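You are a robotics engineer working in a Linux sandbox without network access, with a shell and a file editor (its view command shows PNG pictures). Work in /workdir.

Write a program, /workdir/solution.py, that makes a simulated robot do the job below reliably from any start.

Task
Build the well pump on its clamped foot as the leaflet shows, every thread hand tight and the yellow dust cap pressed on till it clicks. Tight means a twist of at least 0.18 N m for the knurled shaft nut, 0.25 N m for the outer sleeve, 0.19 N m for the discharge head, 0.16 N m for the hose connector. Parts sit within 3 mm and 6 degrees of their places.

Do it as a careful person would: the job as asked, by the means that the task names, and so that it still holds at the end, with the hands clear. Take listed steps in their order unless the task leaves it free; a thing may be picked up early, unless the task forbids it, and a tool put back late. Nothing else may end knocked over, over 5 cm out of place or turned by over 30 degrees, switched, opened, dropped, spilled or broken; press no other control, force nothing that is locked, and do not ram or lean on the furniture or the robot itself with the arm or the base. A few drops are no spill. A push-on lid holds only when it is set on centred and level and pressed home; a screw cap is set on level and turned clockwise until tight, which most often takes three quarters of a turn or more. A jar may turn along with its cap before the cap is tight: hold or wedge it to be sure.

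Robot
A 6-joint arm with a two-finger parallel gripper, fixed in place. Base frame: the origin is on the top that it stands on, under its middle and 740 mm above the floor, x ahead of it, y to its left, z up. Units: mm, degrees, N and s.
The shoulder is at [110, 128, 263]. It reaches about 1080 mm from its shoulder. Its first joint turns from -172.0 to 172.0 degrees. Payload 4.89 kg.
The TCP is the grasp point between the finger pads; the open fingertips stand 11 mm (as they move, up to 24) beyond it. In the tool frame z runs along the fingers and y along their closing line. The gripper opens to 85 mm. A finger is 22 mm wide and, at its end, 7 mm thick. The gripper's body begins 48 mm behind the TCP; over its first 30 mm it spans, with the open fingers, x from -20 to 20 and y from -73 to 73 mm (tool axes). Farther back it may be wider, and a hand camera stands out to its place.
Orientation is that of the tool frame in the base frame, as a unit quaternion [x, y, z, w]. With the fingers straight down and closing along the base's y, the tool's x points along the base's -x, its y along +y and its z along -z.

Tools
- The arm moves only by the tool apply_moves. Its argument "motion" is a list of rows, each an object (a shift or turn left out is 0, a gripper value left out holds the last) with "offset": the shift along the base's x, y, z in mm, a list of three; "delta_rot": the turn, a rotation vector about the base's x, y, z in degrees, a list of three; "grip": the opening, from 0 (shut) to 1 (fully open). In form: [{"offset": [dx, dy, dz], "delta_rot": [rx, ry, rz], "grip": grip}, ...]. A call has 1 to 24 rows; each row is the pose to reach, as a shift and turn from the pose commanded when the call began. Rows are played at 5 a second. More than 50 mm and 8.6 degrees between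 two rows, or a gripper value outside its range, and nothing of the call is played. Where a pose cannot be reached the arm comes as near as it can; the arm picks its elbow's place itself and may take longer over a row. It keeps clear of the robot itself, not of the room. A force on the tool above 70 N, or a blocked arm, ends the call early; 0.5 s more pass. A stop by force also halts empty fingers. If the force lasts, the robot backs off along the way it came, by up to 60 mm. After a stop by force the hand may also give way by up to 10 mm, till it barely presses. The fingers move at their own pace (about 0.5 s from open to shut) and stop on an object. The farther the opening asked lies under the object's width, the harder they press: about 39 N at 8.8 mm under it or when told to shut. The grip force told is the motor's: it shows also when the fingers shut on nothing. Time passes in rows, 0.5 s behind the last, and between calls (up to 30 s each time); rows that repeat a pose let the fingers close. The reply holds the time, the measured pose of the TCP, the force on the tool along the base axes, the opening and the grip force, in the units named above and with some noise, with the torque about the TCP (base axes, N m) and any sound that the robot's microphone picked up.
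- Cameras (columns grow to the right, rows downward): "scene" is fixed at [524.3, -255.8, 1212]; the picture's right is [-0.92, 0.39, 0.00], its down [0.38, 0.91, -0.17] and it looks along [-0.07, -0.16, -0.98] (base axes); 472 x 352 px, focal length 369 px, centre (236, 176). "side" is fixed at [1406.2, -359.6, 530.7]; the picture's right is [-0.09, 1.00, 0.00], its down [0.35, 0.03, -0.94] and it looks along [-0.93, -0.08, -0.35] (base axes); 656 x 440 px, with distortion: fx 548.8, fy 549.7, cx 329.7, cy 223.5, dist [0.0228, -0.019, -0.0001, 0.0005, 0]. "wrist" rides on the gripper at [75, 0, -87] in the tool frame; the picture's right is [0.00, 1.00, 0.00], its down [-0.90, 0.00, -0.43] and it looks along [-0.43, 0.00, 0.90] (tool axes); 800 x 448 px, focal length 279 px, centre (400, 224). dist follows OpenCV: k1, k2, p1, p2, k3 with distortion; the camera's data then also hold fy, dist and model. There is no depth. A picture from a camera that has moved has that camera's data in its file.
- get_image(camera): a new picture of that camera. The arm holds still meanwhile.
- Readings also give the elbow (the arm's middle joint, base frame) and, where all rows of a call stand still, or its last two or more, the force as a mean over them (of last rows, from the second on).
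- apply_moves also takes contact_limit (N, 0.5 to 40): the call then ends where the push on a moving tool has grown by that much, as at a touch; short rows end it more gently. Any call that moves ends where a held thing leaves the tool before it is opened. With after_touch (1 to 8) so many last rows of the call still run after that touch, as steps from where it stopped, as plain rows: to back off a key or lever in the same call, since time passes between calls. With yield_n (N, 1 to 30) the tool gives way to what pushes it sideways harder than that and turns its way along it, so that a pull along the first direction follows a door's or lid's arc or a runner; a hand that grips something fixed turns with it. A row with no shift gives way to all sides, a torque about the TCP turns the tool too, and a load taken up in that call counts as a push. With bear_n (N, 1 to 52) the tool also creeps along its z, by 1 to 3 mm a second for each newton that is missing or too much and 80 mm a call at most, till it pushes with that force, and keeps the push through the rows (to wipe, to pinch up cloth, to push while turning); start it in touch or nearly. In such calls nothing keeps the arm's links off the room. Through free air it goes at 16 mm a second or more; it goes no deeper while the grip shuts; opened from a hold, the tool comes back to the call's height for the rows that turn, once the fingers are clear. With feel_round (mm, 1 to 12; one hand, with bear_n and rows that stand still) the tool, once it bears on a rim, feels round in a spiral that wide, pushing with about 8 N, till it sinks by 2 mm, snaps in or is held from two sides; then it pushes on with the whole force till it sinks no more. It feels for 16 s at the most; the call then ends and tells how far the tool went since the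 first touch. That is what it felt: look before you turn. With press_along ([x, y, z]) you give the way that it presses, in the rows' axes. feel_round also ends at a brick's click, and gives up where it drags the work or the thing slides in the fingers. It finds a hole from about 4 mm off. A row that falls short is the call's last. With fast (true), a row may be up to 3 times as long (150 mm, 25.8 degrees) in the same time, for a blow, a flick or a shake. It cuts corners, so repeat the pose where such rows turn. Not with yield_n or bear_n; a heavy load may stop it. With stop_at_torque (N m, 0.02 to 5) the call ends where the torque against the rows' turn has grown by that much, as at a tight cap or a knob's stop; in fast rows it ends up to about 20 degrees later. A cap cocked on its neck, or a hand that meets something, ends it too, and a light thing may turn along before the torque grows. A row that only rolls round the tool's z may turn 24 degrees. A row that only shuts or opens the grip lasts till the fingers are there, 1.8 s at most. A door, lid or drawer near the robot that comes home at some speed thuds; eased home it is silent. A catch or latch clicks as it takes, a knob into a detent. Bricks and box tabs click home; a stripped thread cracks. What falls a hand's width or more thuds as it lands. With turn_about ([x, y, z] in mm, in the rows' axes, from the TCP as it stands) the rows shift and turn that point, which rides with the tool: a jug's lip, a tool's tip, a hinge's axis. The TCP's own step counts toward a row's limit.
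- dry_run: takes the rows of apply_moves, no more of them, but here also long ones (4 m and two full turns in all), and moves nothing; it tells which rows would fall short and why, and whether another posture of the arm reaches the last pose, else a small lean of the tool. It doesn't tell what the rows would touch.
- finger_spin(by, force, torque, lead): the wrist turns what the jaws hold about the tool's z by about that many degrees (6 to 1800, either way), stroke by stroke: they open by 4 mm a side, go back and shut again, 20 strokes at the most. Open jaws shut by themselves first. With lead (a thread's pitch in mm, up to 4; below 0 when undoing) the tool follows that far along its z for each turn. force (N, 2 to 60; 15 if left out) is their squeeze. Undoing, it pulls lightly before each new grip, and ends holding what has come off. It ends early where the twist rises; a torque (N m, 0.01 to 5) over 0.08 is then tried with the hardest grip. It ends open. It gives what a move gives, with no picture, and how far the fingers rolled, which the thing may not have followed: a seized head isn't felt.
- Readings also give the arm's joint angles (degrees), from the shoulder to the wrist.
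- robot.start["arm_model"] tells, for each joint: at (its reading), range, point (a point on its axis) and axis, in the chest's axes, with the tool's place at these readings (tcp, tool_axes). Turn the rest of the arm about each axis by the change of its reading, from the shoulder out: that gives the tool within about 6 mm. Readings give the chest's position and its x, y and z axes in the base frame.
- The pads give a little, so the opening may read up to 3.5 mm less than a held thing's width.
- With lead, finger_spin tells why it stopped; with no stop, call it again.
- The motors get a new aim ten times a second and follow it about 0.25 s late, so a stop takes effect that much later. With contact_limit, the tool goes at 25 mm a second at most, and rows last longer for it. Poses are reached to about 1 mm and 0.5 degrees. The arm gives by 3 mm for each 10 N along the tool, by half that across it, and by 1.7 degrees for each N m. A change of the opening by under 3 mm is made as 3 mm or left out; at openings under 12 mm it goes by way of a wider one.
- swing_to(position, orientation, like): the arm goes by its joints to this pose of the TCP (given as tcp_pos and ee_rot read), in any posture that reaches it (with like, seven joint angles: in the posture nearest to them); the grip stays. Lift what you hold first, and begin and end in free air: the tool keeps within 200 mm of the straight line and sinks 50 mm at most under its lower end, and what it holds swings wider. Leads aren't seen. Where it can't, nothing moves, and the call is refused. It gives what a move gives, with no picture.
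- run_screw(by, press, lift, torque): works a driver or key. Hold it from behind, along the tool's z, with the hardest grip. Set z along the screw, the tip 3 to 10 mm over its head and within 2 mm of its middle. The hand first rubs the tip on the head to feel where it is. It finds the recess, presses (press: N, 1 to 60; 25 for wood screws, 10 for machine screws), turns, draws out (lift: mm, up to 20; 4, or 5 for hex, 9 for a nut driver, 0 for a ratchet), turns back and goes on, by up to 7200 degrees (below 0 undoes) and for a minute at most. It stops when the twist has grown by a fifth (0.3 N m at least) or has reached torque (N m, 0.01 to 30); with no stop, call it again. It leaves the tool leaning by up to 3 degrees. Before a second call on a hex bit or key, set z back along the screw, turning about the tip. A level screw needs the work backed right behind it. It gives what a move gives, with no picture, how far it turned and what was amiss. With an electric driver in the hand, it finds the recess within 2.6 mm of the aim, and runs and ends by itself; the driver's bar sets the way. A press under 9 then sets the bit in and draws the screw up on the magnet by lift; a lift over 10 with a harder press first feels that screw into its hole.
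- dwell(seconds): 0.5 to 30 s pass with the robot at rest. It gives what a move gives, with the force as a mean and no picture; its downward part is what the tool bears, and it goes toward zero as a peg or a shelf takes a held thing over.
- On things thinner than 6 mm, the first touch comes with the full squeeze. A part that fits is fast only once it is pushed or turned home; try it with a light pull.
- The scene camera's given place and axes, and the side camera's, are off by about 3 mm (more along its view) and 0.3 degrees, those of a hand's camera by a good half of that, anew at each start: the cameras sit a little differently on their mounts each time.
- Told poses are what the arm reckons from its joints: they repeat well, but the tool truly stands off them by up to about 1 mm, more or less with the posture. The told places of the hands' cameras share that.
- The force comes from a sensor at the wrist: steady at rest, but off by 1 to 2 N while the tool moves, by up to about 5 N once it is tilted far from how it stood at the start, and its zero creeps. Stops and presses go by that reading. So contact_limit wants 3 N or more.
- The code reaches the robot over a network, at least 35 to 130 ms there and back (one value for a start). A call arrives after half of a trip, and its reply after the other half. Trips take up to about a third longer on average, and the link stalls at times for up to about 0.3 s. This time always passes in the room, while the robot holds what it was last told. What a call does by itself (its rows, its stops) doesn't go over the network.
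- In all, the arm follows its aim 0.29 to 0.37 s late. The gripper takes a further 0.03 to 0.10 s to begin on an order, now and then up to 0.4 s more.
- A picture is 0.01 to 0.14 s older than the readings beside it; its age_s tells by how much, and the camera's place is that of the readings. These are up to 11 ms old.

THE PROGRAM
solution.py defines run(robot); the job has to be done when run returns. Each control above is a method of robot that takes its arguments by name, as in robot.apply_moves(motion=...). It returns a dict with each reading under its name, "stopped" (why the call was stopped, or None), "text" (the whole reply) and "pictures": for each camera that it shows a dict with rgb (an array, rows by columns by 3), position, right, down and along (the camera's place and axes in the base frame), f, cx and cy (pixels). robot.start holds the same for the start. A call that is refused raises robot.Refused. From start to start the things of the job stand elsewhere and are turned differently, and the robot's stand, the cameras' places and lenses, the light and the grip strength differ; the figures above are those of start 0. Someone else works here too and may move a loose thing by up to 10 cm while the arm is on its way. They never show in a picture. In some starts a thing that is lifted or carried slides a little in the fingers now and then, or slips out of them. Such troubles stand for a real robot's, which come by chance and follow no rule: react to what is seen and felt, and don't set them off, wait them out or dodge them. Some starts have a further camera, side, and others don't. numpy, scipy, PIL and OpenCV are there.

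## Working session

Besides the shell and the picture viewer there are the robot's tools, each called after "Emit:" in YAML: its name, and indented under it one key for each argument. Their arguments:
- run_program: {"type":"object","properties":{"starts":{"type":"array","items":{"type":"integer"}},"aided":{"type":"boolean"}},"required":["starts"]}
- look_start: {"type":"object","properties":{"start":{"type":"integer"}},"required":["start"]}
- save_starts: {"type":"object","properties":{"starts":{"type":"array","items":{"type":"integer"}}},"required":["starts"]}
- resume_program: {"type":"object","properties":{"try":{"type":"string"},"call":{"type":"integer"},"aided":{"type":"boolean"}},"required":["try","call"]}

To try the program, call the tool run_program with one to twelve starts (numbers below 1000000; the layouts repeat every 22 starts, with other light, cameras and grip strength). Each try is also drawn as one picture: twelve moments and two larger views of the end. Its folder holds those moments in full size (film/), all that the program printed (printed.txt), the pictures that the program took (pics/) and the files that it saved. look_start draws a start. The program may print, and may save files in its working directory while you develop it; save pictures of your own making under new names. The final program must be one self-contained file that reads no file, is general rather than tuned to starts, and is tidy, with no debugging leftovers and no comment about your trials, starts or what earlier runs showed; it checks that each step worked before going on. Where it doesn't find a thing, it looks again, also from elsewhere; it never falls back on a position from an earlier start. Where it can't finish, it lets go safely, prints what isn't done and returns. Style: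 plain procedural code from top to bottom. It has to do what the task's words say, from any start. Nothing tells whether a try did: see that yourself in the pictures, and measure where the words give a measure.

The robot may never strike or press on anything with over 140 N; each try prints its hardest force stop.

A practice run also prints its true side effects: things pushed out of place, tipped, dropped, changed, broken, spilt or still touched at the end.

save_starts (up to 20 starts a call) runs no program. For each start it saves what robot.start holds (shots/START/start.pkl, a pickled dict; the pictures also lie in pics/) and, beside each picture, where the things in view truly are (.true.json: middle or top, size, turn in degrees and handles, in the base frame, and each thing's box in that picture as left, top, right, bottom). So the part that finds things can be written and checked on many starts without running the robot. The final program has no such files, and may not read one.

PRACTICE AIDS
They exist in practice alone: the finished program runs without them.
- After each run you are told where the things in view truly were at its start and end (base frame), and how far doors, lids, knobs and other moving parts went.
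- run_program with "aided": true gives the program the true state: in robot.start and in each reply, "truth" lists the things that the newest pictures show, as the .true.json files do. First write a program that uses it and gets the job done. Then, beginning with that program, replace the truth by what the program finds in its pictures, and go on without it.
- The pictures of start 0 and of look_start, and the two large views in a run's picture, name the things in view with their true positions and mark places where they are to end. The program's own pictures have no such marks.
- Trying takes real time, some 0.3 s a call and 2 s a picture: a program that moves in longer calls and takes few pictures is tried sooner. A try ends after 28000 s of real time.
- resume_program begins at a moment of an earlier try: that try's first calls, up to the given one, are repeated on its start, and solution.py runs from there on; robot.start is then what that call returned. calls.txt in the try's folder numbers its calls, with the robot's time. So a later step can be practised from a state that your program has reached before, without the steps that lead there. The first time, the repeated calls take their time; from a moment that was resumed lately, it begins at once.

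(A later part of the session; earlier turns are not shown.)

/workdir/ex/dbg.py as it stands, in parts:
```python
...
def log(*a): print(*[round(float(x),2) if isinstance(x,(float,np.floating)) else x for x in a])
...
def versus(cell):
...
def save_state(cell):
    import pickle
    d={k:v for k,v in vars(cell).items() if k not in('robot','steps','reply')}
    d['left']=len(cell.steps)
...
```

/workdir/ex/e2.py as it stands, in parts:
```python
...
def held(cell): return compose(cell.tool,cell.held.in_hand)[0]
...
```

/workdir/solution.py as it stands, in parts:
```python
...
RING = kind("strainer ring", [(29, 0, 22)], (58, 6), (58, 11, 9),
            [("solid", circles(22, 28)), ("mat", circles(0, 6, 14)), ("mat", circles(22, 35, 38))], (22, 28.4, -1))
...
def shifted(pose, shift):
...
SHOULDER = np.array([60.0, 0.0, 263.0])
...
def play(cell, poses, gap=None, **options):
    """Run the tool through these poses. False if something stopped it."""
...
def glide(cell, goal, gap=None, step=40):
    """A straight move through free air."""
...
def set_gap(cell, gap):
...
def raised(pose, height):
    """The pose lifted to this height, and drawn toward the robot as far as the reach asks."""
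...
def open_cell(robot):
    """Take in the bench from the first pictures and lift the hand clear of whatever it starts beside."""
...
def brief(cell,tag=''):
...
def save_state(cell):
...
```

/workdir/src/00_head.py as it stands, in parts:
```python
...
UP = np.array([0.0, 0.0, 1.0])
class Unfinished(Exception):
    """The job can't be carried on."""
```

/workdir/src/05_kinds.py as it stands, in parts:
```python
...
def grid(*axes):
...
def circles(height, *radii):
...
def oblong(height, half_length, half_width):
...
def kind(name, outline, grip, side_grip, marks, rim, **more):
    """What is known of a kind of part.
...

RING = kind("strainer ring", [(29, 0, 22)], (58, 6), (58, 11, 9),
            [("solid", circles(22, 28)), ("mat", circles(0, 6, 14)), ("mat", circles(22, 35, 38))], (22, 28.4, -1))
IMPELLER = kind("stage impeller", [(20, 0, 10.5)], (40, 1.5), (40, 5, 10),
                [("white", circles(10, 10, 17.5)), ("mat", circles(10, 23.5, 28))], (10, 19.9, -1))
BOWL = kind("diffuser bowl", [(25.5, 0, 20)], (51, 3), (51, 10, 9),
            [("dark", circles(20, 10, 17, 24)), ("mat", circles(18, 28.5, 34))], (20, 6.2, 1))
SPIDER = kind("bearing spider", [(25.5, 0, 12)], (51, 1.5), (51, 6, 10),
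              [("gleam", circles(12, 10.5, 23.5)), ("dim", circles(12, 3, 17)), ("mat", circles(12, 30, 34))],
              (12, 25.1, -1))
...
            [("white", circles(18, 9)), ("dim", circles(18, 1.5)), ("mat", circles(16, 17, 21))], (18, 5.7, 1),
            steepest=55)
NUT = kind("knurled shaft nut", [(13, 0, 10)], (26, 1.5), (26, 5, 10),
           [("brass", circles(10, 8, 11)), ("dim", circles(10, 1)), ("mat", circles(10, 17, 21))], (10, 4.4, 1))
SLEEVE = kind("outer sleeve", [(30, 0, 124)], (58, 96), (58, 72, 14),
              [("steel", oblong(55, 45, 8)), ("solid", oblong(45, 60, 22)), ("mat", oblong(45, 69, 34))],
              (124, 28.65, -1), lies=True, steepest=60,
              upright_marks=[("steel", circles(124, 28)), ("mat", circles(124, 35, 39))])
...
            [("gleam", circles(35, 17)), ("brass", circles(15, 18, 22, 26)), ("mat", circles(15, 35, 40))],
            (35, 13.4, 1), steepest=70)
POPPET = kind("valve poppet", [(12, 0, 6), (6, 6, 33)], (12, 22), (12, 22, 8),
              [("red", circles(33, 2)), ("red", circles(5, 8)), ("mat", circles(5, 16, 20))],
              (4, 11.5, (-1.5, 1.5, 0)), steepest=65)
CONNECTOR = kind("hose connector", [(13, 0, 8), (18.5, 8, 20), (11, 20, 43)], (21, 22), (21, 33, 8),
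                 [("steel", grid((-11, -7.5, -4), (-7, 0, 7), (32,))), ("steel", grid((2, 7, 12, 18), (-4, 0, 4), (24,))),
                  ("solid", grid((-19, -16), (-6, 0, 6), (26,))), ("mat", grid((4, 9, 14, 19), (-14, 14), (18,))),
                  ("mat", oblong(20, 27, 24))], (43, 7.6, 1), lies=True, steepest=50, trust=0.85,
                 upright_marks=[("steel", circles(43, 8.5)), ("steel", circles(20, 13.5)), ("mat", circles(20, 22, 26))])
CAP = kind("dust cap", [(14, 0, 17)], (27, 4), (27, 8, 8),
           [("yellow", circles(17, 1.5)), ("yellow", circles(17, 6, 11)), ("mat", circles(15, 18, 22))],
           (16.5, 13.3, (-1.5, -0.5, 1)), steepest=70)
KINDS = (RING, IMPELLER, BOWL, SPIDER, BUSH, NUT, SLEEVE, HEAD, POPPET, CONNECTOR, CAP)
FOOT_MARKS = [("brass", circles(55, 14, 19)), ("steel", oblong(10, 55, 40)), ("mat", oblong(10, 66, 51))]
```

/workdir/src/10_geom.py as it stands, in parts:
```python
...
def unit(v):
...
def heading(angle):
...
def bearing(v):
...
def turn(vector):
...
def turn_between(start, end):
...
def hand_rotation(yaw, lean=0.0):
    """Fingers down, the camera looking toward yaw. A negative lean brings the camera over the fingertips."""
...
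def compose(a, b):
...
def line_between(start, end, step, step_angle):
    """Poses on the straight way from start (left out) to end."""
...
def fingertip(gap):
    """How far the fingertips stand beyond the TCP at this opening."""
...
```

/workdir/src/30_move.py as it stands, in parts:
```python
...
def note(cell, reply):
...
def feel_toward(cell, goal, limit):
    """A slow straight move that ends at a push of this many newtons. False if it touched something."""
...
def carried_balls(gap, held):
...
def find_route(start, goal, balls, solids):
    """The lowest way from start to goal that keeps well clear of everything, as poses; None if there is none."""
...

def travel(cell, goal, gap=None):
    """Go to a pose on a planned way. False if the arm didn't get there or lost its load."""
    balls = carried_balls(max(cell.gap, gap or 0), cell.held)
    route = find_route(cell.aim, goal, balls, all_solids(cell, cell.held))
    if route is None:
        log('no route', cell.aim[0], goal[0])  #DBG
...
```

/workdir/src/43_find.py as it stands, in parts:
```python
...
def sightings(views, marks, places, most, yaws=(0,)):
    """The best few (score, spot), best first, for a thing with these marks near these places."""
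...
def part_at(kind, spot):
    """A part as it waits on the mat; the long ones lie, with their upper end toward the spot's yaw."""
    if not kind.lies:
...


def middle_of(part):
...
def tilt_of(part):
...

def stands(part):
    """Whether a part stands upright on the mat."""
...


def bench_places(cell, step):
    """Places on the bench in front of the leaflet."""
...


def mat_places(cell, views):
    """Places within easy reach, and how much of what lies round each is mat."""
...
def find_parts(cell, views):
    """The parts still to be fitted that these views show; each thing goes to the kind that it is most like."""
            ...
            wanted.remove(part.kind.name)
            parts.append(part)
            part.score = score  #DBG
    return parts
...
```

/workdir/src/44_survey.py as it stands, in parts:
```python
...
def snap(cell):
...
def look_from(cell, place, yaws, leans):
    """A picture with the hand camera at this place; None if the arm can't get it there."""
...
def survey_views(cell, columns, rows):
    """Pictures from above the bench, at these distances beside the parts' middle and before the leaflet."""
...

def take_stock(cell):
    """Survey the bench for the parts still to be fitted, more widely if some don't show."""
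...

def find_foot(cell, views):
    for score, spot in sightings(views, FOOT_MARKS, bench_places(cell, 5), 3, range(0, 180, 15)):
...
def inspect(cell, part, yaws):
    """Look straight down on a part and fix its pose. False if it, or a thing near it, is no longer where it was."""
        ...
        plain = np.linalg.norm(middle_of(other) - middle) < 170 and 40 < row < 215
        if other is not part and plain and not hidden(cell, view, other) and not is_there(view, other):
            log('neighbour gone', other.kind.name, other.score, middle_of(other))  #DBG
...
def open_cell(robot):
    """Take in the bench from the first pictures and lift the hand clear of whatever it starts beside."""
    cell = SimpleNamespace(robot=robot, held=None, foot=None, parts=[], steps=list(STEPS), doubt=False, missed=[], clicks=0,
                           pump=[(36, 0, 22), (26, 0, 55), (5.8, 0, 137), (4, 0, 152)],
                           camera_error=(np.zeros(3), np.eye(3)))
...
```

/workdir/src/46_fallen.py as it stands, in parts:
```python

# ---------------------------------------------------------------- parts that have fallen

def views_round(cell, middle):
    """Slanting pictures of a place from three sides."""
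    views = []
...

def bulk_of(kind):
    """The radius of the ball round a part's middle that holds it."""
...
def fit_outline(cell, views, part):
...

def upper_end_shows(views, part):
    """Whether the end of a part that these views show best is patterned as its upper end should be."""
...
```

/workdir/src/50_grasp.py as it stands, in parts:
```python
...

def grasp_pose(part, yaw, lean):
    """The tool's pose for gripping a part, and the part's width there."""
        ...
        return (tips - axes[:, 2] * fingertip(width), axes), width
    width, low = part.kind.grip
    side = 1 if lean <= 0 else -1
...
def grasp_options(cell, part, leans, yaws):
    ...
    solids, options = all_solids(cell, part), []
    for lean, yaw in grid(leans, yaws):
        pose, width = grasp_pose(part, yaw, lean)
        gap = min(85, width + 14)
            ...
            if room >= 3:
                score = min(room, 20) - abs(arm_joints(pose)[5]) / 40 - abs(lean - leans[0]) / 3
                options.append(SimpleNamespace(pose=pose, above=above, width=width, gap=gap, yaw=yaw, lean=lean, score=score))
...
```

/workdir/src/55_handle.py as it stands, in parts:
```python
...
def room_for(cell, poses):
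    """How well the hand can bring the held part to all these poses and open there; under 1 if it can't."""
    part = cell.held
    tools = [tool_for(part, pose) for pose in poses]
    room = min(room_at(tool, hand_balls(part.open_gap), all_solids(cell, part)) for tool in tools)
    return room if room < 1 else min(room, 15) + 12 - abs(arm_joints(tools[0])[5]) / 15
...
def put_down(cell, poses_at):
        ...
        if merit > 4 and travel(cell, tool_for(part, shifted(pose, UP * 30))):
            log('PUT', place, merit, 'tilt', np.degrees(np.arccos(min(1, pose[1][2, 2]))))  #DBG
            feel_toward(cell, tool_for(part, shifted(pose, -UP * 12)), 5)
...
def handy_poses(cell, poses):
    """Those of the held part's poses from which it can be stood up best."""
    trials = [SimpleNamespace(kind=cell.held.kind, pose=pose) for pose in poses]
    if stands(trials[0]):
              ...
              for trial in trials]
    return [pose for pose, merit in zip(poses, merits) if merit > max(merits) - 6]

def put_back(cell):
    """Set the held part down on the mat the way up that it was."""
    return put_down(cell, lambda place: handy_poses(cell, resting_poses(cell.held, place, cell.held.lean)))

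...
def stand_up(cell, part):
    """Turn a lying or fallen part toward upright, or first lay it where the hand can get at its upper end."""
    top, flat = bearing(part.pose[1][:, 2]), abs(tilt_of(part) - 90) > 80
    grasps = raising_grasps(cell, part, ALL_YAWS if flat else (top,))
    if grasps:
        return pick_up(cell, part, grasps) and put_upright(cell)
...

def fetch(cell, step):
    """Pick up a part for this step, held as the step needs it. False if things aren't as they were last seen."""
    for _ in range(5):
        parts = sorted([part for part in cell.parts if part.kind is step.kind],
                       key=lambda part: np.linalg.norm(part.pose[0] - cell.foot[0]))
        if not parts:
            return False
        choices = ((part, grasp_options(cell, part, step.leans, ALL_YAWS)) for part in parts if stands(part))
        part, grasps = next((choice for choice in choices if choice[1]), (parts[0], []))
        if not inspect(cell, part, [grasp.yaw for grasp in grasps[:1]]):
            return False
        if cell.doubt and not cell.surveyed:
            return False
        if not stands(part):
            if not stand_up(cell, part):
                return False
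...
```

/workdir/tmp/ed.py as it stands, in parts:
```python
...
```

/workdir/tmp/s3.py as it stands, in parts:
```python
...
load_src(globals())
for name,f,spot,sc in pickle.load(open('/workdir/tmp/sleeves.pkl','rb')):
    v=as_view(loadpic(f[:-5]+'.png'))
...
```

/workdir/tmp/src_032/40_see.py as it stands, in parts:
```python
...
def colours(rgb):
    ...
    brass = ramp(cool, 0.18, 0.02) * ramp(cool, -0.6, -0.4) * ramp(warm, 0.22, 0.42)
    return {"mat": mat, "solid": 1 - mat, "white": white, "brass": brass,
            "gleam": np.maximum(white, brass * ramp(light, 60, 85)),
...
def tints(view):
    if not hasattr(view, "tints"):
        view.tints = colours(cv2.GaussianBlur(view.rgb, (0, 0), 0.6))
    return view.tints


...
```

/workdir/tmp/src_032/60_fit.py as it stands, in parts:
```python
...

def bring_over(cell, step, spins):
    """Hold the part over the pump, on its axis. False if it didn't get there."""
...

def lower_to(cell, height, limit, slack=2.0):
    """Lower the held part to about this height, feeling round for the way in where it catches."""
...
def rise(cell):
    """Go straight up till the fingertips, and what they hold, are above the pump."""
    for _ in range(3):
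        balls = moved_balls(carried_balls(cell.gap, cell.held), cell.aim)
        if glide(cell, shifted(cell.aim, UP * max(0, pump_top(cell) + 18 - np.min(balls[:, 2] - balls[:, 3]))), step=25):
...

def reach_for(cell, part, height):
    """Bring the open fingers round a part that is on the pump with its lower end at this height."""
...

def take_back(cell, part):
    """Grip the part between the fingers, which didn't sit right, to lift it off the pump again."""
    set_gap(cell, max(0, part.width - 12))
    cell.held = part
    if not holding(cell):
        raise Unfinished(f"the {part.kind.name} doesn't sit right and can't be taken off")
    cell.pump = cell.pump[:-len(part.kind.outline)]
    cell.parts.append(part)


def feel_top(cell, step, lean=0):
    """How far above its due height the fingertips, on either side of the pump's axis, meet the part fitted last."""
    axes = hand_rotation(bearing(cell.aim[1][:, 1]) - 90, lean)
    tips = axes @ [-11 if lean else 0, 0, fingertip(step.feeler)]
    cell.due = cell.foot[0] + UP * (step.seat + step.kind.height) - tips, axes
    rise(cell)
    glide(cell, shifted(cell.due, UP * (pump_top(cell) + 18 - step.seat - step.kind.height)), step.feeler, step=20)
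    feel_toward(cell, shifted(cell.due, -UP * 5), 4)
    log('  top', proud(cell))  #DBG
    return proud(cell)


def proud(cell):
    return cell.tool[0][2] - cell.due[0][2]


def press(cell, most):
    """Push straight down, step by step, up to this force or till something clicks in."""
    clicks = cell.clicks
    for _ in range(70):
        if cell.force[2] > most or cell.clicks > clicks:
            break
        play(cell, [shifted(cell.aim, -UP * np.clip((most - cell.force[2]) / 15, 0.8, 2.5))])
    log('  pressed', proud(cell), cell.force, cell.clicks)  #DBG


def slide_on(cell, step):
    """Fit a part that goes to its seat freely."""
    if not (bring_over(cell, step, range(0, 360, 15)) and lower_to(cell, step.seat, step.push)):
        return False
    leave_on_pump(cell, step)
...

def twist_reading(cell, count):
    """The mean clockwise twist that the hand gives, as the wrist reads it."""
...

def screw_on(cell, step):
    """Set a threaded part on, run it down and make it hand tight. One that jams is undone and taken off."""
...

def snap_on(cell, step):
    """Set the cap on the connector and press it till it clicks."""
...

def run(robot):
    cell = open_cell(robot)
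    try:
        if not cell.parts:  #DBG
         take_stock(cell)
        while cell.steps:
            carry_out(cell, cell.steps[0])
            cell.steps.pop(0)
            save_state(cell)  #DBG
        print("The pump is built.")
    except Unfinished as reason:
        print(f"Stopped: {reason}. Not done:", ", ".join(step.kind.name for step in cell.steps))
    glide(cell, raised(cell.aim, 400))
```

```bash
cd /workdir && python3 - <<'E'
import sys; sys.path.insert(0,'/workdir/tmp')
from ed import *
between('src/05_kinds.py','RING = kind','KINDS = (','''RING = kind("strainer ring", [(29, 0, 22)], (58, 6), (58, 11, 9),
            [("not mat", circles(22, 28)), ("mat", circles(0, 6, 14)), ("mat", circles(22, 35, 38))],
            (22, 28.4, -1), ends="alike")
IMPELLER = kind("stage impeller", [(20, 0, 10.5)], (40, 1.5), (40, 5, 10),
                [("white", circles(10, 10, 17.5)), ("mat", circles(10, 23.5, 28))],
                (10, 19.9, -1), ends=(7.5, 13, 0.07, False))
BOWL = kind("diffuser bowl", [(25.5, 0, 20)], (51, 3), (51, 10, 9),
            [("dark", circles(20, 10, 17, 24)), ("mat", circles(18, 28.5, 34))],
            (20, 6.2, 1), ends=(10, 20, 0.065, True))
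SPIDER = kind("bearing spider", [(25.5, 0, 12)], (51, 1.5), (51, 6, 10),
              [("gleam", circles(12, 10.5, 23.5)), ("dim", circles(12, 3, 17)), ("mat", circles(12, 30, 34))],
              (12, 25.1, -1), ends="alike")
BUSH = kind("shaft bush", [(9, 0, 9.5), (12, 9.5, 18)], (24, 11), (24, 14, 8),
            [("white", circles(18, 9)), ("dim", circles(18, 1.5)), ("mat", circles(16, 17, 21))],
            (18, 5.7, 1), steepest=55)
NUT = kind("knurled shaft nut", [(13, 0, 10)], (26, 1.5), (26, 5, 10),
           [("brass", circles(10, 8, 11)), ("dim", circles(10, 1)), ("mat", circles(10, 17, 21))],
           (10, 4.4, 1), ends="alike")
SLEEVE = kind("outer sleeve", [(30, 0, 124)], (58, 96), (58, 72, 14),
              [("steel", oblong(55, 45, 8)), ("not mat", oblong(45, 60, 22)), ("mat", oblong(45, 69, 34))],
              (124, 28.65, -1), lies=True, ends="alike", steepest=60,
              upright_marks=[("steel", circles(124, 28)), ("mat", circles(124, 35, 39))])
HEAD = kind("discharge head", [(27, 0, 9), (29, 9, 15), (23.5, 15, 35)], (42, 18), (58, 12, 9),
            [("gleam", circles(35, 17)), ("brass", circles(15, 18, 22, 26)), ("mat", circles(15, 35, 40))],
            (35, 13.4, 1), steepest=70)
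POPPET = kind("valve poppet", [(12, 0, 6), (6, 6, 33)], (12, 22), (12, 22, 8),
              [("red", circles(33, 2)), ("red", circles(5, 8)), ("mat", circles(5, 16, 20))],
              (4, 11.5, (-1.5, 1.5, 0)), steepest=65)
CONNECTOR = kind("hose connector", [(13, 0, 8), (18.5, 8, 20), (11, 20, 43)], (21, 22), (21, 33, 8),
                 [("steel", grid((-11, -7.5, -4), (-7, 0, 7), (32,))), ("steel", grid((2, 7, 12, 18), (-4, 0, 4), (24,))),
                  ("not mat", grid((-19, -16), (-6, 0, 6), (26,))), ("mat", grid((4, 9, 14, 19), (-14, 14), (18,))),
                  ("mat", oblong(20, 27, 24))],
                 (43, 7.6, 1), lies=True, trust=0.85, steepest=50,
                 upright_marks=[("steel", circles(43, 8.5)), ("steel", circles(20, 13.5)), ("mat", circles(20, 22, 26))])
CAP = kind("dust cap", [(14, 0, 17)], (27, 4), (27, 8, 8),
           [("yellow", circles(17, 1.5)), ("yellow", circles(17, 6, 11)), ("mat", circles(15, 18, 22))],
           (16.5, 13.3, (-1.5, -0.5, 1)), ends=(0, 11.5, 0.025, False), steepest=70)
''')
# ---- see
sub('src/40_see.py','{"mat": mat, "solid": 1 - mat, "white"','{"mat": mat, "white"')
sub('src/40_see.py','''(0, 0), 0.6))
''','''(0, 0), 0.6))
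        view.tints.update({"not " + colour: 1 - tint for colour, tint in view.tints.items()})
''')
# ---- find
sub('src/43_find.py','''            parts.append(part)
''','''            part.settled = part.kind.name not in cell.dropped
            parts.append(part)
''')
sub('src/43_find.py','''    """A part as it waits on the mat; the long ones lie, with their upper end toward the spot's yaw."""''','''    """A part settled as it usually waits on the mat; the long ones lie, with their upper end toward the spot's yaw."""''')
sub('src/43_find.py','''def bench_places(cell, step):''','''def forget(cell, part):
    cell.parts = [other for other in cell.parts if other is not part]


def bench_places(cell, step):''')
# ---- survey
between('src/44_survey.py','def take_stock','def find_foot','''def take_stock(cell, widely=False):
    """Survey the bench for the parts still to be fitted, more widely if some don't show."""
    cell.views = []
    for columns, rows in (((-330, 0, 330), (140, 350)), ((-560, -170, 170, 560), (60, 250, 440))):
        cell.views += survey_views(cell, columns, rows)
        if not cell.views or cell.foot is None and not find_foot(cell, cell.views):
            continue
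        for view in cell.views:
            view.camera = compose(view.told, cell.camera_error)
        cell.parts, cell.mat = find_parts(cell, cell.views), mat_places(cell, cell.views)
        versus(cell)  #DBG
        if len(cell.parts) == len(cell.steps) and not widely:
            return
    if not cell.views:
        raise Unfinished("the arm finds no way to look over the bench")
    if cell.foot is None:
        raise Unfinished("the pump's foot wasn't found")


''')
sub('src/44_survey.py','''if other is not part and plain and not''','''if other is not part and other.settled and plain and not''')
sub('src/44_survey.py','''doubt=False, missed=[], clicks=0,
                           pump=''','''dropped=set(), missed=[],
                           doubt=False, clicks=0, pump=''')
# ---- fallen
s=open('src/46_fallen.py').read()
s='''
# ---------------------------------------------------------------- parts that have fallen

'''+s[s.index('def bulk_of'):s.index('def upper_end_shows')]+'''def end_for_end(part):
    return compose(part.pose, (UP * part.kind.height, turn([180, 0, 0])))


def taken_the_wrong_way(views, part):
    """Whether the pattern on its ends, which its outline can't tell apart, shows a part's pose to be end for end."""
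    if isinstance(part.kind.ends, str):
        return part.kind.ends == "alike" and tilt_of(part) > 90
    inner, outer, strong, on_upper = part.kind.ends
    across = np.arange(-outer, outer + 0.1, 0.5)
    points, strengths = grid(across, across, (0,)), []
    ring = np.abs(np.linalg.norm(points, axis=1) - (inner + outer) / 2) <= (outer - inner) / 2
    for place, axes in (end_for_end(part), part.pose):
        facing = [unit(place - view.camera[0]) @ axes[:, 2] for view in views]
        view = views[np.argmax(facing)]
        shades = np.log(sample(view, view.rgb, place + points @ axes.T).mean(axis=1) + 10).reshape(len(across), -1)
        pattern = 2 * ndimage.gaussian_gradient_magnitude(shades, 1.5).ravel()[ring].mean()
        strengths.append(pattern if max(facing) > 0.3 else strong)
    log('  ends', np.array(strengths) * 100)  #DBG
    return (strengths[0] > strengths[1]) != on_upper


def views_round(cell, part):
    """Pictures of a part from above, and slanting ones from three sides."""
    middle, height = middle_of(part), 200 + 2 * bulk_of(part.kind)
    views = [look_from(cell, middle * [1, 1, 0] + UP * (height + 20), range(0, 360, 15), (-25, -10))]
    for side in range(0, 360, 120):
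        for way in (side, side + 40, side - 40):
            place = middle * [1, 1, 0] + (heading(way) * 0.65 + UP) * height
            sight = ball_row(middle, place, 15)
            if clearance(sight[sight[:, 2] > 60], fixed_solids(cell)) > 5:
                views.append(look_from(cell, place, range(way - 90, way + 91, 15), (-35, -25, -45)))
                if views[-1] is not None:
                    break
    return [view for view in views if view is not None]


def examine(cell, part):
    """Fix the pose of a part that may lie any way up. False if it isn't there."""
    for _ in range(2):
        before, views = middle_of(part), views_round(cell, part)
        if len(views) < 2:
            return False
        record_look(cell, part, views)  #DBG
        part.pose, match = fit_outline(cell, views, part)
        if match < 0.3 or np.linalg.norm((middle_of(part) - before)[:2]) < 30:
            break
    if taken_the_wrong_way(views, part):
        part.pose = end_for_end(part)
    middle = middle_of(part)
    log('EXAMINED', part.kind.name, middle, 'tilt', tilt_of(part), 'low', lowest_of(part), 'match', match, len(views)); tru_near(cell, part)  #DBG
    if lowest_of(part) < 3 and tilt_of(part) < 7:
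        part.pose, part.settled = standing_at(*middle[:2]), True
    elif lowest_of(part) < 5 and abs(tilt_of(part) - 90) < 12 and part.kind.lies:
        part.pose, part.settled = part_at(part.kind, (*middle[:2], bearing(part.pose[1][:, 2]))).pose, True
    return match > 0.55


def search_for(cell, kind):
    """Examine the patches of a kind's colour that the last survey left unexplained. True if one is such a part."""
    places = bench_places(cell, 5)
    known = [solid for part in cell.parts for solid in part_solids(part)]
    for solid in known + ROBOT_STAND + cell.scenery + [cylinder(cell.foot, 26, 0, 55)]:
        places = places[distance_to(places + UP * 5, solid) > 4]
    height = 0.55 * bulk_of(kind)
    marks = [(kind.colour, circles(height, 0.2 * height, 0.5 * height)), ("not " + kind.colour, circles(height, 2 * height + 10))]
    for score, spot in sightings(cell.views, marks, places, 5):
        log('candidate', score, spot)  #DBG
        part = SimpleNamespace(kind=kind, pose=standing_at(*spot), settled=False)
        if score > 0.55 and examine(cell, part):
            part.score = score  #DBG
            cell.parts.append(part)
            return True
    return False
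'''
open('src/46_fallen.py','w').write(s)
sub('src/43_find.py','''def stands(part):''','''def lowest_of(part):
    return np.min(moved_balls(part_balls(part.kind), part.pose)[:, 2])


def stands(part):''')
# ---- grasp
between('src/50_grasp.py','def grasp_pose','    width, low','''def grasp_pose(part, yaw, lean, short):
    """The tool's pose for gripping a part, and the part's width there. The fingers may stop short on a fallen part."""
    axes = hand_rotation(yaw, lean)
    if not stands(part):
        width, along, depth = part.kind.side_grip
        tips = part.pose[0] + part.pose[1][:, 2] * along + axes[:, 2] * depth
        tips[2] = max(tips[2], max(0, lowest_of(part)) + 1.5 + 11 * abs(axes[2, 0]))
        return (tips - axes[:, 2] * (fingertip(width) + short), axes), width
''')
sub('src/50_grasp.py','''    for lean, yaw in grid(leans, yaws):
        pose, width = grasp_pose(part, yaw, lean)''','''    for lean, yaw, short in grid(leans, yaws, (0,) if part.settled else (0, 4, 8)):
        pose, width = grasp_pose(part, yaw, lean, short)''')
sub('src/50_grasp.py','abs(lean - leans[0]) / 3','abs(lean - leans[0]) / 3 - 3 * short')
# ---- handle
sub('src/55_handle.py','SimpleNamespace(kind=cell.held.kind, pose=pose) for','SimpleNamespace(kind=cell.held.kind, pose=pose, settled=True) for')
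sub('src/55_handle.py','if merit > max(merits) - 6]','if merit > max(max(merits) - 6, -20)]')
sub('src/55_handle.py','''    return put_down(cell, lambda place: handy_poses(cell, resting_poses(cell.held, place, cell.held.lean)))''',
'''    part = cell.held
    return (put_down(cell, lambda place: handy_poses(cell, resting_poses(part, place, part.lean)))
            or holding(cell) and put_down(cell, lambda place: resting_poses(part, place, part.lean)))''')
sub('src/55_handle.py','abs(tilt_of(part) - 90) > 80','abs(tilt_of(part) - 90) > 68')
sub('src/55_handle.py',"'tilt', np.degrees(np.arccos(min(1, pose[1][2, 2]))))","'tilt', np.degrees(np.arccos(np.clip(pose[1][2, 2], -1, 1))))")
between('src/55_handle.py','def fetch(cell, step):','        if cell.doubt','''def fetch(cell, step):
    """Pick up a part for this step, held as the step needs it. False if things aren't as they were last seen."""
    for _ in range(8):
        if not any(part.kind is step.kind for part in cell.parts) and not (cell.surveyed and search_for(cell, step.kind)):
            return False
        parts = sorted([part for part in cell.parts if part.kind is step.kind],
                       key=lambda part: np.linalg.norm(part.pose[0] - cell.foot[0]))
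        choices = ((part, grasp_options(cell, part, step.leans, ALL_YAWS)) for part in parts if stands(part))
        part, grasps = next((choice for choice in choices if choice[1]), (parts[0], []))
        if not part.settled and not examine(cell, part):
            forget(cell, part)
            continue
        if part.settled and not inspect(cell, part, [grasp.yaw for grasp in grasps[:1]]):
            return False
''')
# ---- move
sub('src/30_move.py','''def travel(cell, goal, gap=None):''','''def ease_out(cell, balls, solids):
    """From a cramped pose, make the short move that gains the most room."""
    level = turn_between(cell.aim[1], hand_rotation(bearing(cell.aim[1][:, 1]) - 90))
    goals = [(cell.aim[0] + shift, turn(level * share) @ cell.aim[1])
             for shift in grid((0, -25, 25), (0, -25, 25), (25, 0)) for share in (0, 0.3)]

    def merit(goal):
        rooms = [min(room_at(pose, balls, solids), 15) for pose in line_between(cell.aim, goal, 8, 4)]
        return min(rooms) + rooms[-1]

    log('easing out', cell.aim[0], room_at(cell.aim, balls, solids))  #DBG
    feel_toward(cell, max(goals, key=merit), 10)


def travel(cell, goal, gap=None):''')
sub('src/30_move.py','''    balls = carried_balls(max(cell.gap, gap or 0), cell.held)
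    route = find_route(cell.aim, goal, balls, all_solids(cell, cell.held))
''','''    balls, solids = carried_balls(max(cell.gap, gap or 0), cell.held), all_solids(cell, cell.held)
    route = find_route(cell.aim, goal, balls, solids)
    if route is None and room_at(cell.aim, balls, solids) < 3:
        ease_out(cell, balls, solids)
        route = find_route(cell.aim, goal, balls, solids)
''')
E
cat >> ex/dbg.py <<'E'
def record_look(cell,part,views):
    import pickle
    pickle.dump(dict(tag='ex',name=part.kind.name,truth=None,middle=middle_of(part),top=None,views=[SimpleNamespace(**{k:(v.astype(np.float16) if k=='rgb' else v) for k,v in vars(w).items() if k!='tints'}) for w in views],pose=part.pose,others=[(o.kind.name,o.pose) for o in cell.parts if o is not part],foot=cell.foot,scenery=cell.scenery,pump=cell.pump),open('looks.pkl','ab'))
def tru_near(cell,part):
    for t in getattr(cell,'truth',[]):
        if t['name']==part.kind.name and np.linalg.norm((t['centre']-middle_of(part))[:2])<30: log('   truth',t['centre'],t['tilt'])
E
sed -i "s/if k not in('robot','steps','reply')/if k not in('robot','steps','reply','views')/" ex/dbg.py
```

```text
(no output)
```

```bash
cd /workdir && python3 - <<'E'
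import sys; sys.path.insert(0,'/workdir/tmp')
from ed import *
sub('src/55_handle.py','''    grasps = raising_grasps(cell, part, ALL_YAWS if flat else (top,))
    if grasps:''','''    grasps = raising_grasps(cell, part, ALL_YAWS if flat else (top,))
    if grasps and (part.settled or not part.kind.lies):''')
P='src/60_fit.py'
between(P,'def bring_over','def lower_to','''def bring_over(cell, step):
    """Hold the part over the pump, on its axis. False if it didn't get there."""
    part, hover = cell.held, pump_top(cell) + 16
    part.aim = max([cell.foot[1] @ turn(UP * spin) for spin in range(0, 360, 60 if step.kind is IMPELLER else 15)],
                   key=lambda axes: room_for(cell, [on_axis(cell, height, axes) for height in (step.seat, hover)]))
    goal = tool_for(part, on_axis(cell, hover, part.aim))
    arrived = travel(cell, goal) and glide(cell, goal) and holding(cell)
    return arrived


''')
between(P,'def lower_to','def reach_for','''def lower_to(cell, height, limit, slack):
    """Lower the held part to about this height, feeling round for the way in where it catches."""
    for _ in range(4):
        before = held_pose(cell)[0][2]
        feel_toward(cell, shifted(cell.aim, UP * (height - 4 - compose(cell.aim, cell.held.in_hand)[0][2])), limit)
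        if holding(cell) and held_pose(cell)[0][2] > height + slack:
            play(cell, [cell.aim] * 2, bear_n=8, feel_round=2.5, press_along=[0, 0, -1])
            brief(cell, 'felt round')  #DBG
        if not holding(cell) or held_pose(cell)[0][2] < height + slack or before - held_pose(cell)[0][2] < 1:
            break
    return holding(cell) and held_pose(cell)[0][2] < height + slack


def rise(cell, margin=18):
    """Go straight up till the fingertips, and what they hold, are above the pump."""
    for _ in range(3):
        balls = moved_balls(carried_balls(cell.gap, cell.held), cell.aim)
        lacking = pump_top(cell) + margin - np.min(balls[:, 2] - balls[:, 3])
        if glide(cell, shifted(cell.aim, UP * max(0, lacking)), step=25):
            return


def leave_on_pump(cell, step):
    forget(cell, cell.held)
    release(cell)
    cell.pump = cell.pump + [(radius, low + step.seat, high + step.seat) for radius, low, high in step.kind.outline]


def strike_from_pump(cell, part):
    cell.pump = cell.pump[:-len(part.kind.outline)]


''')
between(P,'def take_back','def twist_reading','''def take_back(cell, part):
    """Grip the part between the fingers, which didn't sit right, to lift it off the pump again."""
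    set_gap(cell, max(0, part.width - 12))
    cell.held = part
    if not holding(cell):
        cell.held = None
        raise Unfinished(f"the {part.kind.name} doesn't sit right and can't be taken off")
    strike_from_pump(cell, part)
    cell.parts.append(part)


def feel_top(cell, step, margin=18):
    """How far above its due height the fingertips, on either side of the pump's axis, meet the part fitted last."""
    lean = -30 if step.leans is ASLANT else 0
    axes = hand_rotation(bearing(cell.aim[1][:, 1]) - 90, lean)
    tips = axes @ [-11 if lean else 0, 0, fingertip(step.feeler)]
    cell.due = cell.foot[0] + UP * (step.seat + step.kind.height) - tips, axes
    rise(cell, margin)
    glide(cell, shifted(cell.due, UP * (pump_top(cell) + margin - step.seat - step.kind.height)), step.feeler, step=20)
    feel_toward(cell, shifted(cell.due, -UP * 5), 4)
    log('  top', proud(cell))  #DBG
    return proud(cell)


def proud(cell):
    return cell.tool[0][2] - cell.due[0][2]


def press(cell, most):
    """Push straight down, step by step, up to this force or till something clicks in."""
    clicks = cell.clicks
    for _ in range(70):
        if cell.force[2] > most or cell.clicks > clicks:
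            break
        play(cell, [shifted(cell.aim, -UP * np.clip((most - cell.force[2]) / 15, 0.8, 2.5))])
    log('  pressed', proud(cell), cell.force, cell.clicks)  #DBG


def set_on(cell, step):
    """Bring the held part down onto the pump as far as it goes, and let go of it there. False if it isn't on."""
    cell.clicks = 0
    if not (bring_over(cell, step) and lower_to(cell, step.entered, step.push, step.slack)):
        return not holding(cell) and over_pump(cell) and fell_into_place(cell, step)
    if step.finish is press_home:
        feel_toward(cell, shifted(cell.aim, UP * (step.seat - 3 - held_pose(cell)[0][2])), 25)
        brief(cell, 'pushed')  #DBG
        cell.foot = shifted(cell.foot, np.clip(held_pose(cell)[0] - cell.foot[0], -1.5, 1.5) * [0.35, 0.35, 0])
    leave_on_pump(cell, step)
    return True


def over_pump(cell):
    return np.linalg.norm((cell.tool[0] - cell.foot[0])[:2]) < 60


def fell_into_place(cell, step):
    """Feel whether a part that slipped out over the pump sits as if it had been set on."""
    part = cell.held
    log('LOST OVER PUMP', part.kind.name)  #DBG
    leave_on_pump(cell, step)
    height = step.seat + feel_top(cell, step, 22 + part.kind.height)
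    if height < step.seat - 1.6:
        cell.dropped.add(part.kind.name)
        strike_from_pump(cell, part)
    elif height > step.entered + step.slack:
        reach_for(cell, part, height)
        take_back(cell, part)
    return step.seat - 1.6 <= height <= step.entered + step.slack


def press_home(cell, step, part):
    """Press a part that is tight on the shaft to its seat with the fingertips. One that stays proud is taken off."""
    feel_top(cell, step)
    press(cell, 35)
    if proud(cell) > 0.6:
        press(cell, 55)
    height = step.seat + proud(cell)
    if height < step.seat + 1.5:
        return True
    reach_for(cell, part, height)
    take_back(cell, part)
    return False


''')
between(P,'def screw_on','    for _ in range(3):\n        run_down','''def screw_home(cell, step, part):
    """Run a threaded part down and make it hand tight. One that jams is undone and taken off."""
    height = step.entered
''')
between(P,'def snap_on','def run(robot)','''def snap_home(cell, step, part):
    """Press the cap on till it clicks. If it doesn't, it is taken off."""
    feel_top(cell, step)
    press(cell, 25 if cell.clicks else 56)
    height = step.seat + proud(cell)
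    if cell.clicks and height < step.seat + 2:
        return True
    reach_for(cell, part, height)
    take_back(cell, part)
    return False


# ---------------------------------------------------------------- the job

def step_for(kind, seat, leans, feeler, finish=None, **more):
    """One step of the leaflet.

    seat: the height of the fitted part's lower end; entered, slack: how low it goes freely, and how much may lack
    leans: how the hand may lean as it carries the part; push: the force that counts as touching down
    feeler: the opening at which the fingertips meet the part's top; finish: what brings it home once it is set on
    pitch, spin: its thread, and the twist that ends running it down; twist, least: the twist aimed at and the one asked
    """
    usual = dict(entered=seat, slack={None: 2, press_home: 6, screw_home: 4.5, snap_home: 2}[finish], push=6)
    return SimpleNamespace(kind=kind, seat=seat, leans=leans, feeler=feeler, finish=finish, **{**usual, **more})


ASLANT, STRAIGHT = (-25, -35, -45), (0,)
STAGES = [(step_for(IMPELLER, 57 + 17 * stage, ASLANT, 20, press_home, entered=128, push=12),
           step_for(BOWL, 54 + 17 * stage, ASLANT, 36)) for stage in range(4)]
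STEPS = [step_for(RING, 22, ASLANT, 56),
         *[step for stage in STAGES for step in stage],
         step_for(SPIDER, 122, ASLANT, 44),
         step_for(BUSH, 124.5, ASLANT, 13, press_home, entered=129, push=10),
         step_for(NUT, 142, STRAIGHT, 12, screw_home, entered=150.5, pitch=1.25, spin=0.2, twist=0.27, least=0.18),
         step_for(SLEEVE, 44, STRAIGHT, 50, screw_home, entered=50, pitch=1.5, spin=0.35, twist=0.4, least=0.25),
         step_for(HEAD, 158.7, STRAIGHT, 28, screw_home, entered=163, push=8, pitch=1.5, spin=0.25, twist=0.3, least=0.19),
         step_for(POPPET, 173.5, STRAIGHT, 0, push=12),
         step_for(CONNECTOR, 186, STRAIGHT, 12, screw_home, entered=191, pitch=1.5, spin=0.15, twist=0.29, least=0.16),
         step_for(CAP, 214.5, STRAIGHT, 0, snap_home, entered=216)]


def fit(cell, step):
    """Fit the held part. False if it isn't in its place."""
    part = cell.held
    return set_on(cell, step) and (step.finish is None or step.finish(cell, step, part))


def clear_hand(cell):
    """After something didn't work: lift the hand and set down what it holds. True if all parts' places are still known."""
    if cell.held is not None and holding(cell) and over_pump(cell):
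        rise(cell)
    if holding(cell) and put_back(cell):
        return True
    if holding(cell):
        raise Unfinished(f"there is no place to set the {cell.held.kind.name} down")
    if cell.held is not None:
        log('LOST', cell.held.kind.name)  #DBG
        cell.dropped.add(cell.held.kind.name)
        forget(cell, cell.held)
        release(cell)
    if over_pump(cell):
        rise(cell)
    set_gap(cell, 85)
    return False


def carry_out(cell, step):
    cell.surveyed = False
    for attempt in range(10):
        cell.doubt = False
        if fetch(cell, step) and fit(cell, step):
            rise(cell)
            return
        log('RETRY')  #DBG
        if attempt >= 2:
            cell.dropped.add(step.kind.name)
        if not clear_hand(cell):
            take_stock(cell, widely=attempt >= 3)
            cell.surveyed = True
    raise Unfinished(f"the {step.kind.name} couldn't be fitted")


def stand_clear(cell):
    """Let go, on the bench if something is still held, and lift the hand away."""
    if holding(cell) and over_pump(cell):
        rise(cell)
        glide(cell, shifted(cell.aim, unit((SHOULDER - cell.aim[0]) * [1, 1, 0]) * 150))
    if holding(cell) and not put_back(cell):
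        feel_toward(cell, shifted(cell.aim, -UP * cell.aim[0][2]), 5)
    cell.held = None
    set_gap(cell, min(85, cell.gap + 14))
    if over_pump(cell):
        rise(cell)
    glide(cell, raised(cell.aim, 400))


''')
between(P,'def run(robot)',None,'''def run(robot):
    cell = open_cell(robot)
    build(cell)


def build(cell):
    robot = cell.robot
    try:
        if not cell.parts:  #DBG
         take_stock(cell)
        while cell.steps:
            carry_out(cell, cell.steps[0])
            cell.steps.pop(0)
            save_state(cell)  #DBG
        print("The pump is built.")
    except (Unfinished, robot.Refused) as reason:
        print(f"Stopped: {reason}. Not fitted:", ", ".join(step.kind.name for step in cell.steps))
    stand_clear(cell)
''')
sub(P,'''    return np.linalg.norm((cell.tool[0] - cell.foot[0])[:2]) < 60''','''    return cell.foot is not None and np.linalg.norm((cell.tool[0] - cell.foot[0])[:2]) < 60''')
sub(P,'if cell.held is not None and holding(cell) and over_pump','if holding(cell) and over_pump')
E
grep -n '"solid"' src/*.py; ./mk </dev/null; python3 -m pyflakes solution.py 2>&1 | head
```

```text
python3.13: No module named pyflakes
```

```bash
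cd /workdir && cat > ex/drop2.py <<'E'

RNG=[None]
def let_fall(cell,step,where=None):
    """dev only: open the fingers somewhere on the way to the pump"""
    part=cell.held; rng=RNG[0]; hover=pump_top(cell)+16
    part.aim = max([cell.foot[1] @ turn(UP * spin) for spin in range(0,360,60)],key=lambda axes: room_for(cell, [on_axis(cell, h, axes) for h in (step.seat,hover)]))
    goal=tool_for(part,on_axis(cell,hover,part.aim))
    route=find_route(cell.aim,goal,carried_balls(cell.gap,part),all_solids(cell,part))
    if route is None: return False
    if where=='over':
        play(cell,route); glide(cell,goal); k=0; route=[cell.aim]*3
    else:
        far=[i for i,p in enumerate(route) if np.linalg.norm((p[0]-cell.foot[0])[:2])>70]
        k=int(rng.choice(far)) if far else 0
        if k>3: play(cell,route[:k-3]); route=route[k-3:]; k=3
    rows=[{"offset": (place - cell.aim[0]).tolist(), "delta_rot": turn_between(cell.aim[1], axes).tolist(),"grip":float(max(0,part.width-12)/85 if i<k else min(1,(part.width+10)/85))} for i,(place, axes) in enumerate(route[:k+2])]
    note(cell,cell.robot.apply_moves(motion=rows)); cell.aim=cell.tool
    note(cell,cell.robot.dwell(seconds=1)); set_gap(cell,max(0,part.width-12))
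    at=compose(route[min(k,len(route)-1)],part.in_hand)[0]
    T=[t for t in cell.robot.get_image(camera='scene').get('truth',[]) if t['name']==part.kind.name and all(np.linalg.norm((t['centre']-middle_of(o))[:2])>15 for o in cell.parts if o is not part and o.kind is part.kind)]
    print('DROP',part.kind.name,'from',at.round(0),[(t['centre'],t['tilt']) for t in T[:1]])
    return True
E
cat > ex/drop3.py <<'E'

def fit(cell,step):
    part=cell.held
    if not cell.fell:
        cell.fell=let_fall(cell,step); return False
    snap(cell); T=[t for t in cell.truth if t['name']==part.kind.name and np.linalg.norm(t['centre']-cell.tool[0])<70]
    print('IN HAND',part.kind.name,[t['tilt'] for t in T],'t',cell.reply['t'])
    put_back(cell); return True
def run(robot):
    cell=open_cell(robot); take_stock(cell)
    RNG[0]=rng=np.random.default_rng(int(abs(cell.foot[0][0])*10)+SEED)
    steps=[[s for s in STEPS if s.kind is k][0] for k in KINDS]
    for i in rng.permutation(len(steps))[:COUNT]:
        step=steps[i]; cell.fell=False
        print('=== TEST',step.kind.name)
        keep=[p for p in cell.parts if p.kind is step.kind]
        try:
            if len(keep)>1:
                # hide the others of this kind, so that the fallen one has to be used
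                step=SimpleNamespace(**vars(step)); 
                while not cell.fell:
                    if fetch(cell,step): 
                        others=[middle_of(p) for p in cell.parts if p.kind is step.kind and p is not cell.held]
                        cell.fell=let_fall(cell,step)
                    if not clear_hand(cell): take_stock(cell)
                HIDE[:]=[step.kind,others]; hide(cell)
            carry_out(cell,step)
        except Unfinished as e:
            print('FAILED',e); stand_clear(cell)
        if HIDE:
            for p in cell.parts:
                if p.kind.name==HIDE[0].name: p.kind=HIDE[0]
            HIDE[:]=[]
    stand_clear(cell); print(' '*3000)
HIDE=[]
def hide(cell):
    for p in cell.parts:
        if HIDE and p.kind is HIDE[0] and min(np.linalg.norm(middle_of(p)-o) for o in HIDE[1])<12: p.kind=SimpleNamespace(**vars(p.kind))
_take_stock=take_stock
def take_stock(cell,widely=False):
    _take_stock(cell,widely); hide(cell)
SEED=0; COUNT=6
E
cat ex/drop2.py ex/drop3.py | ./mk
```

```text
(no output)
```

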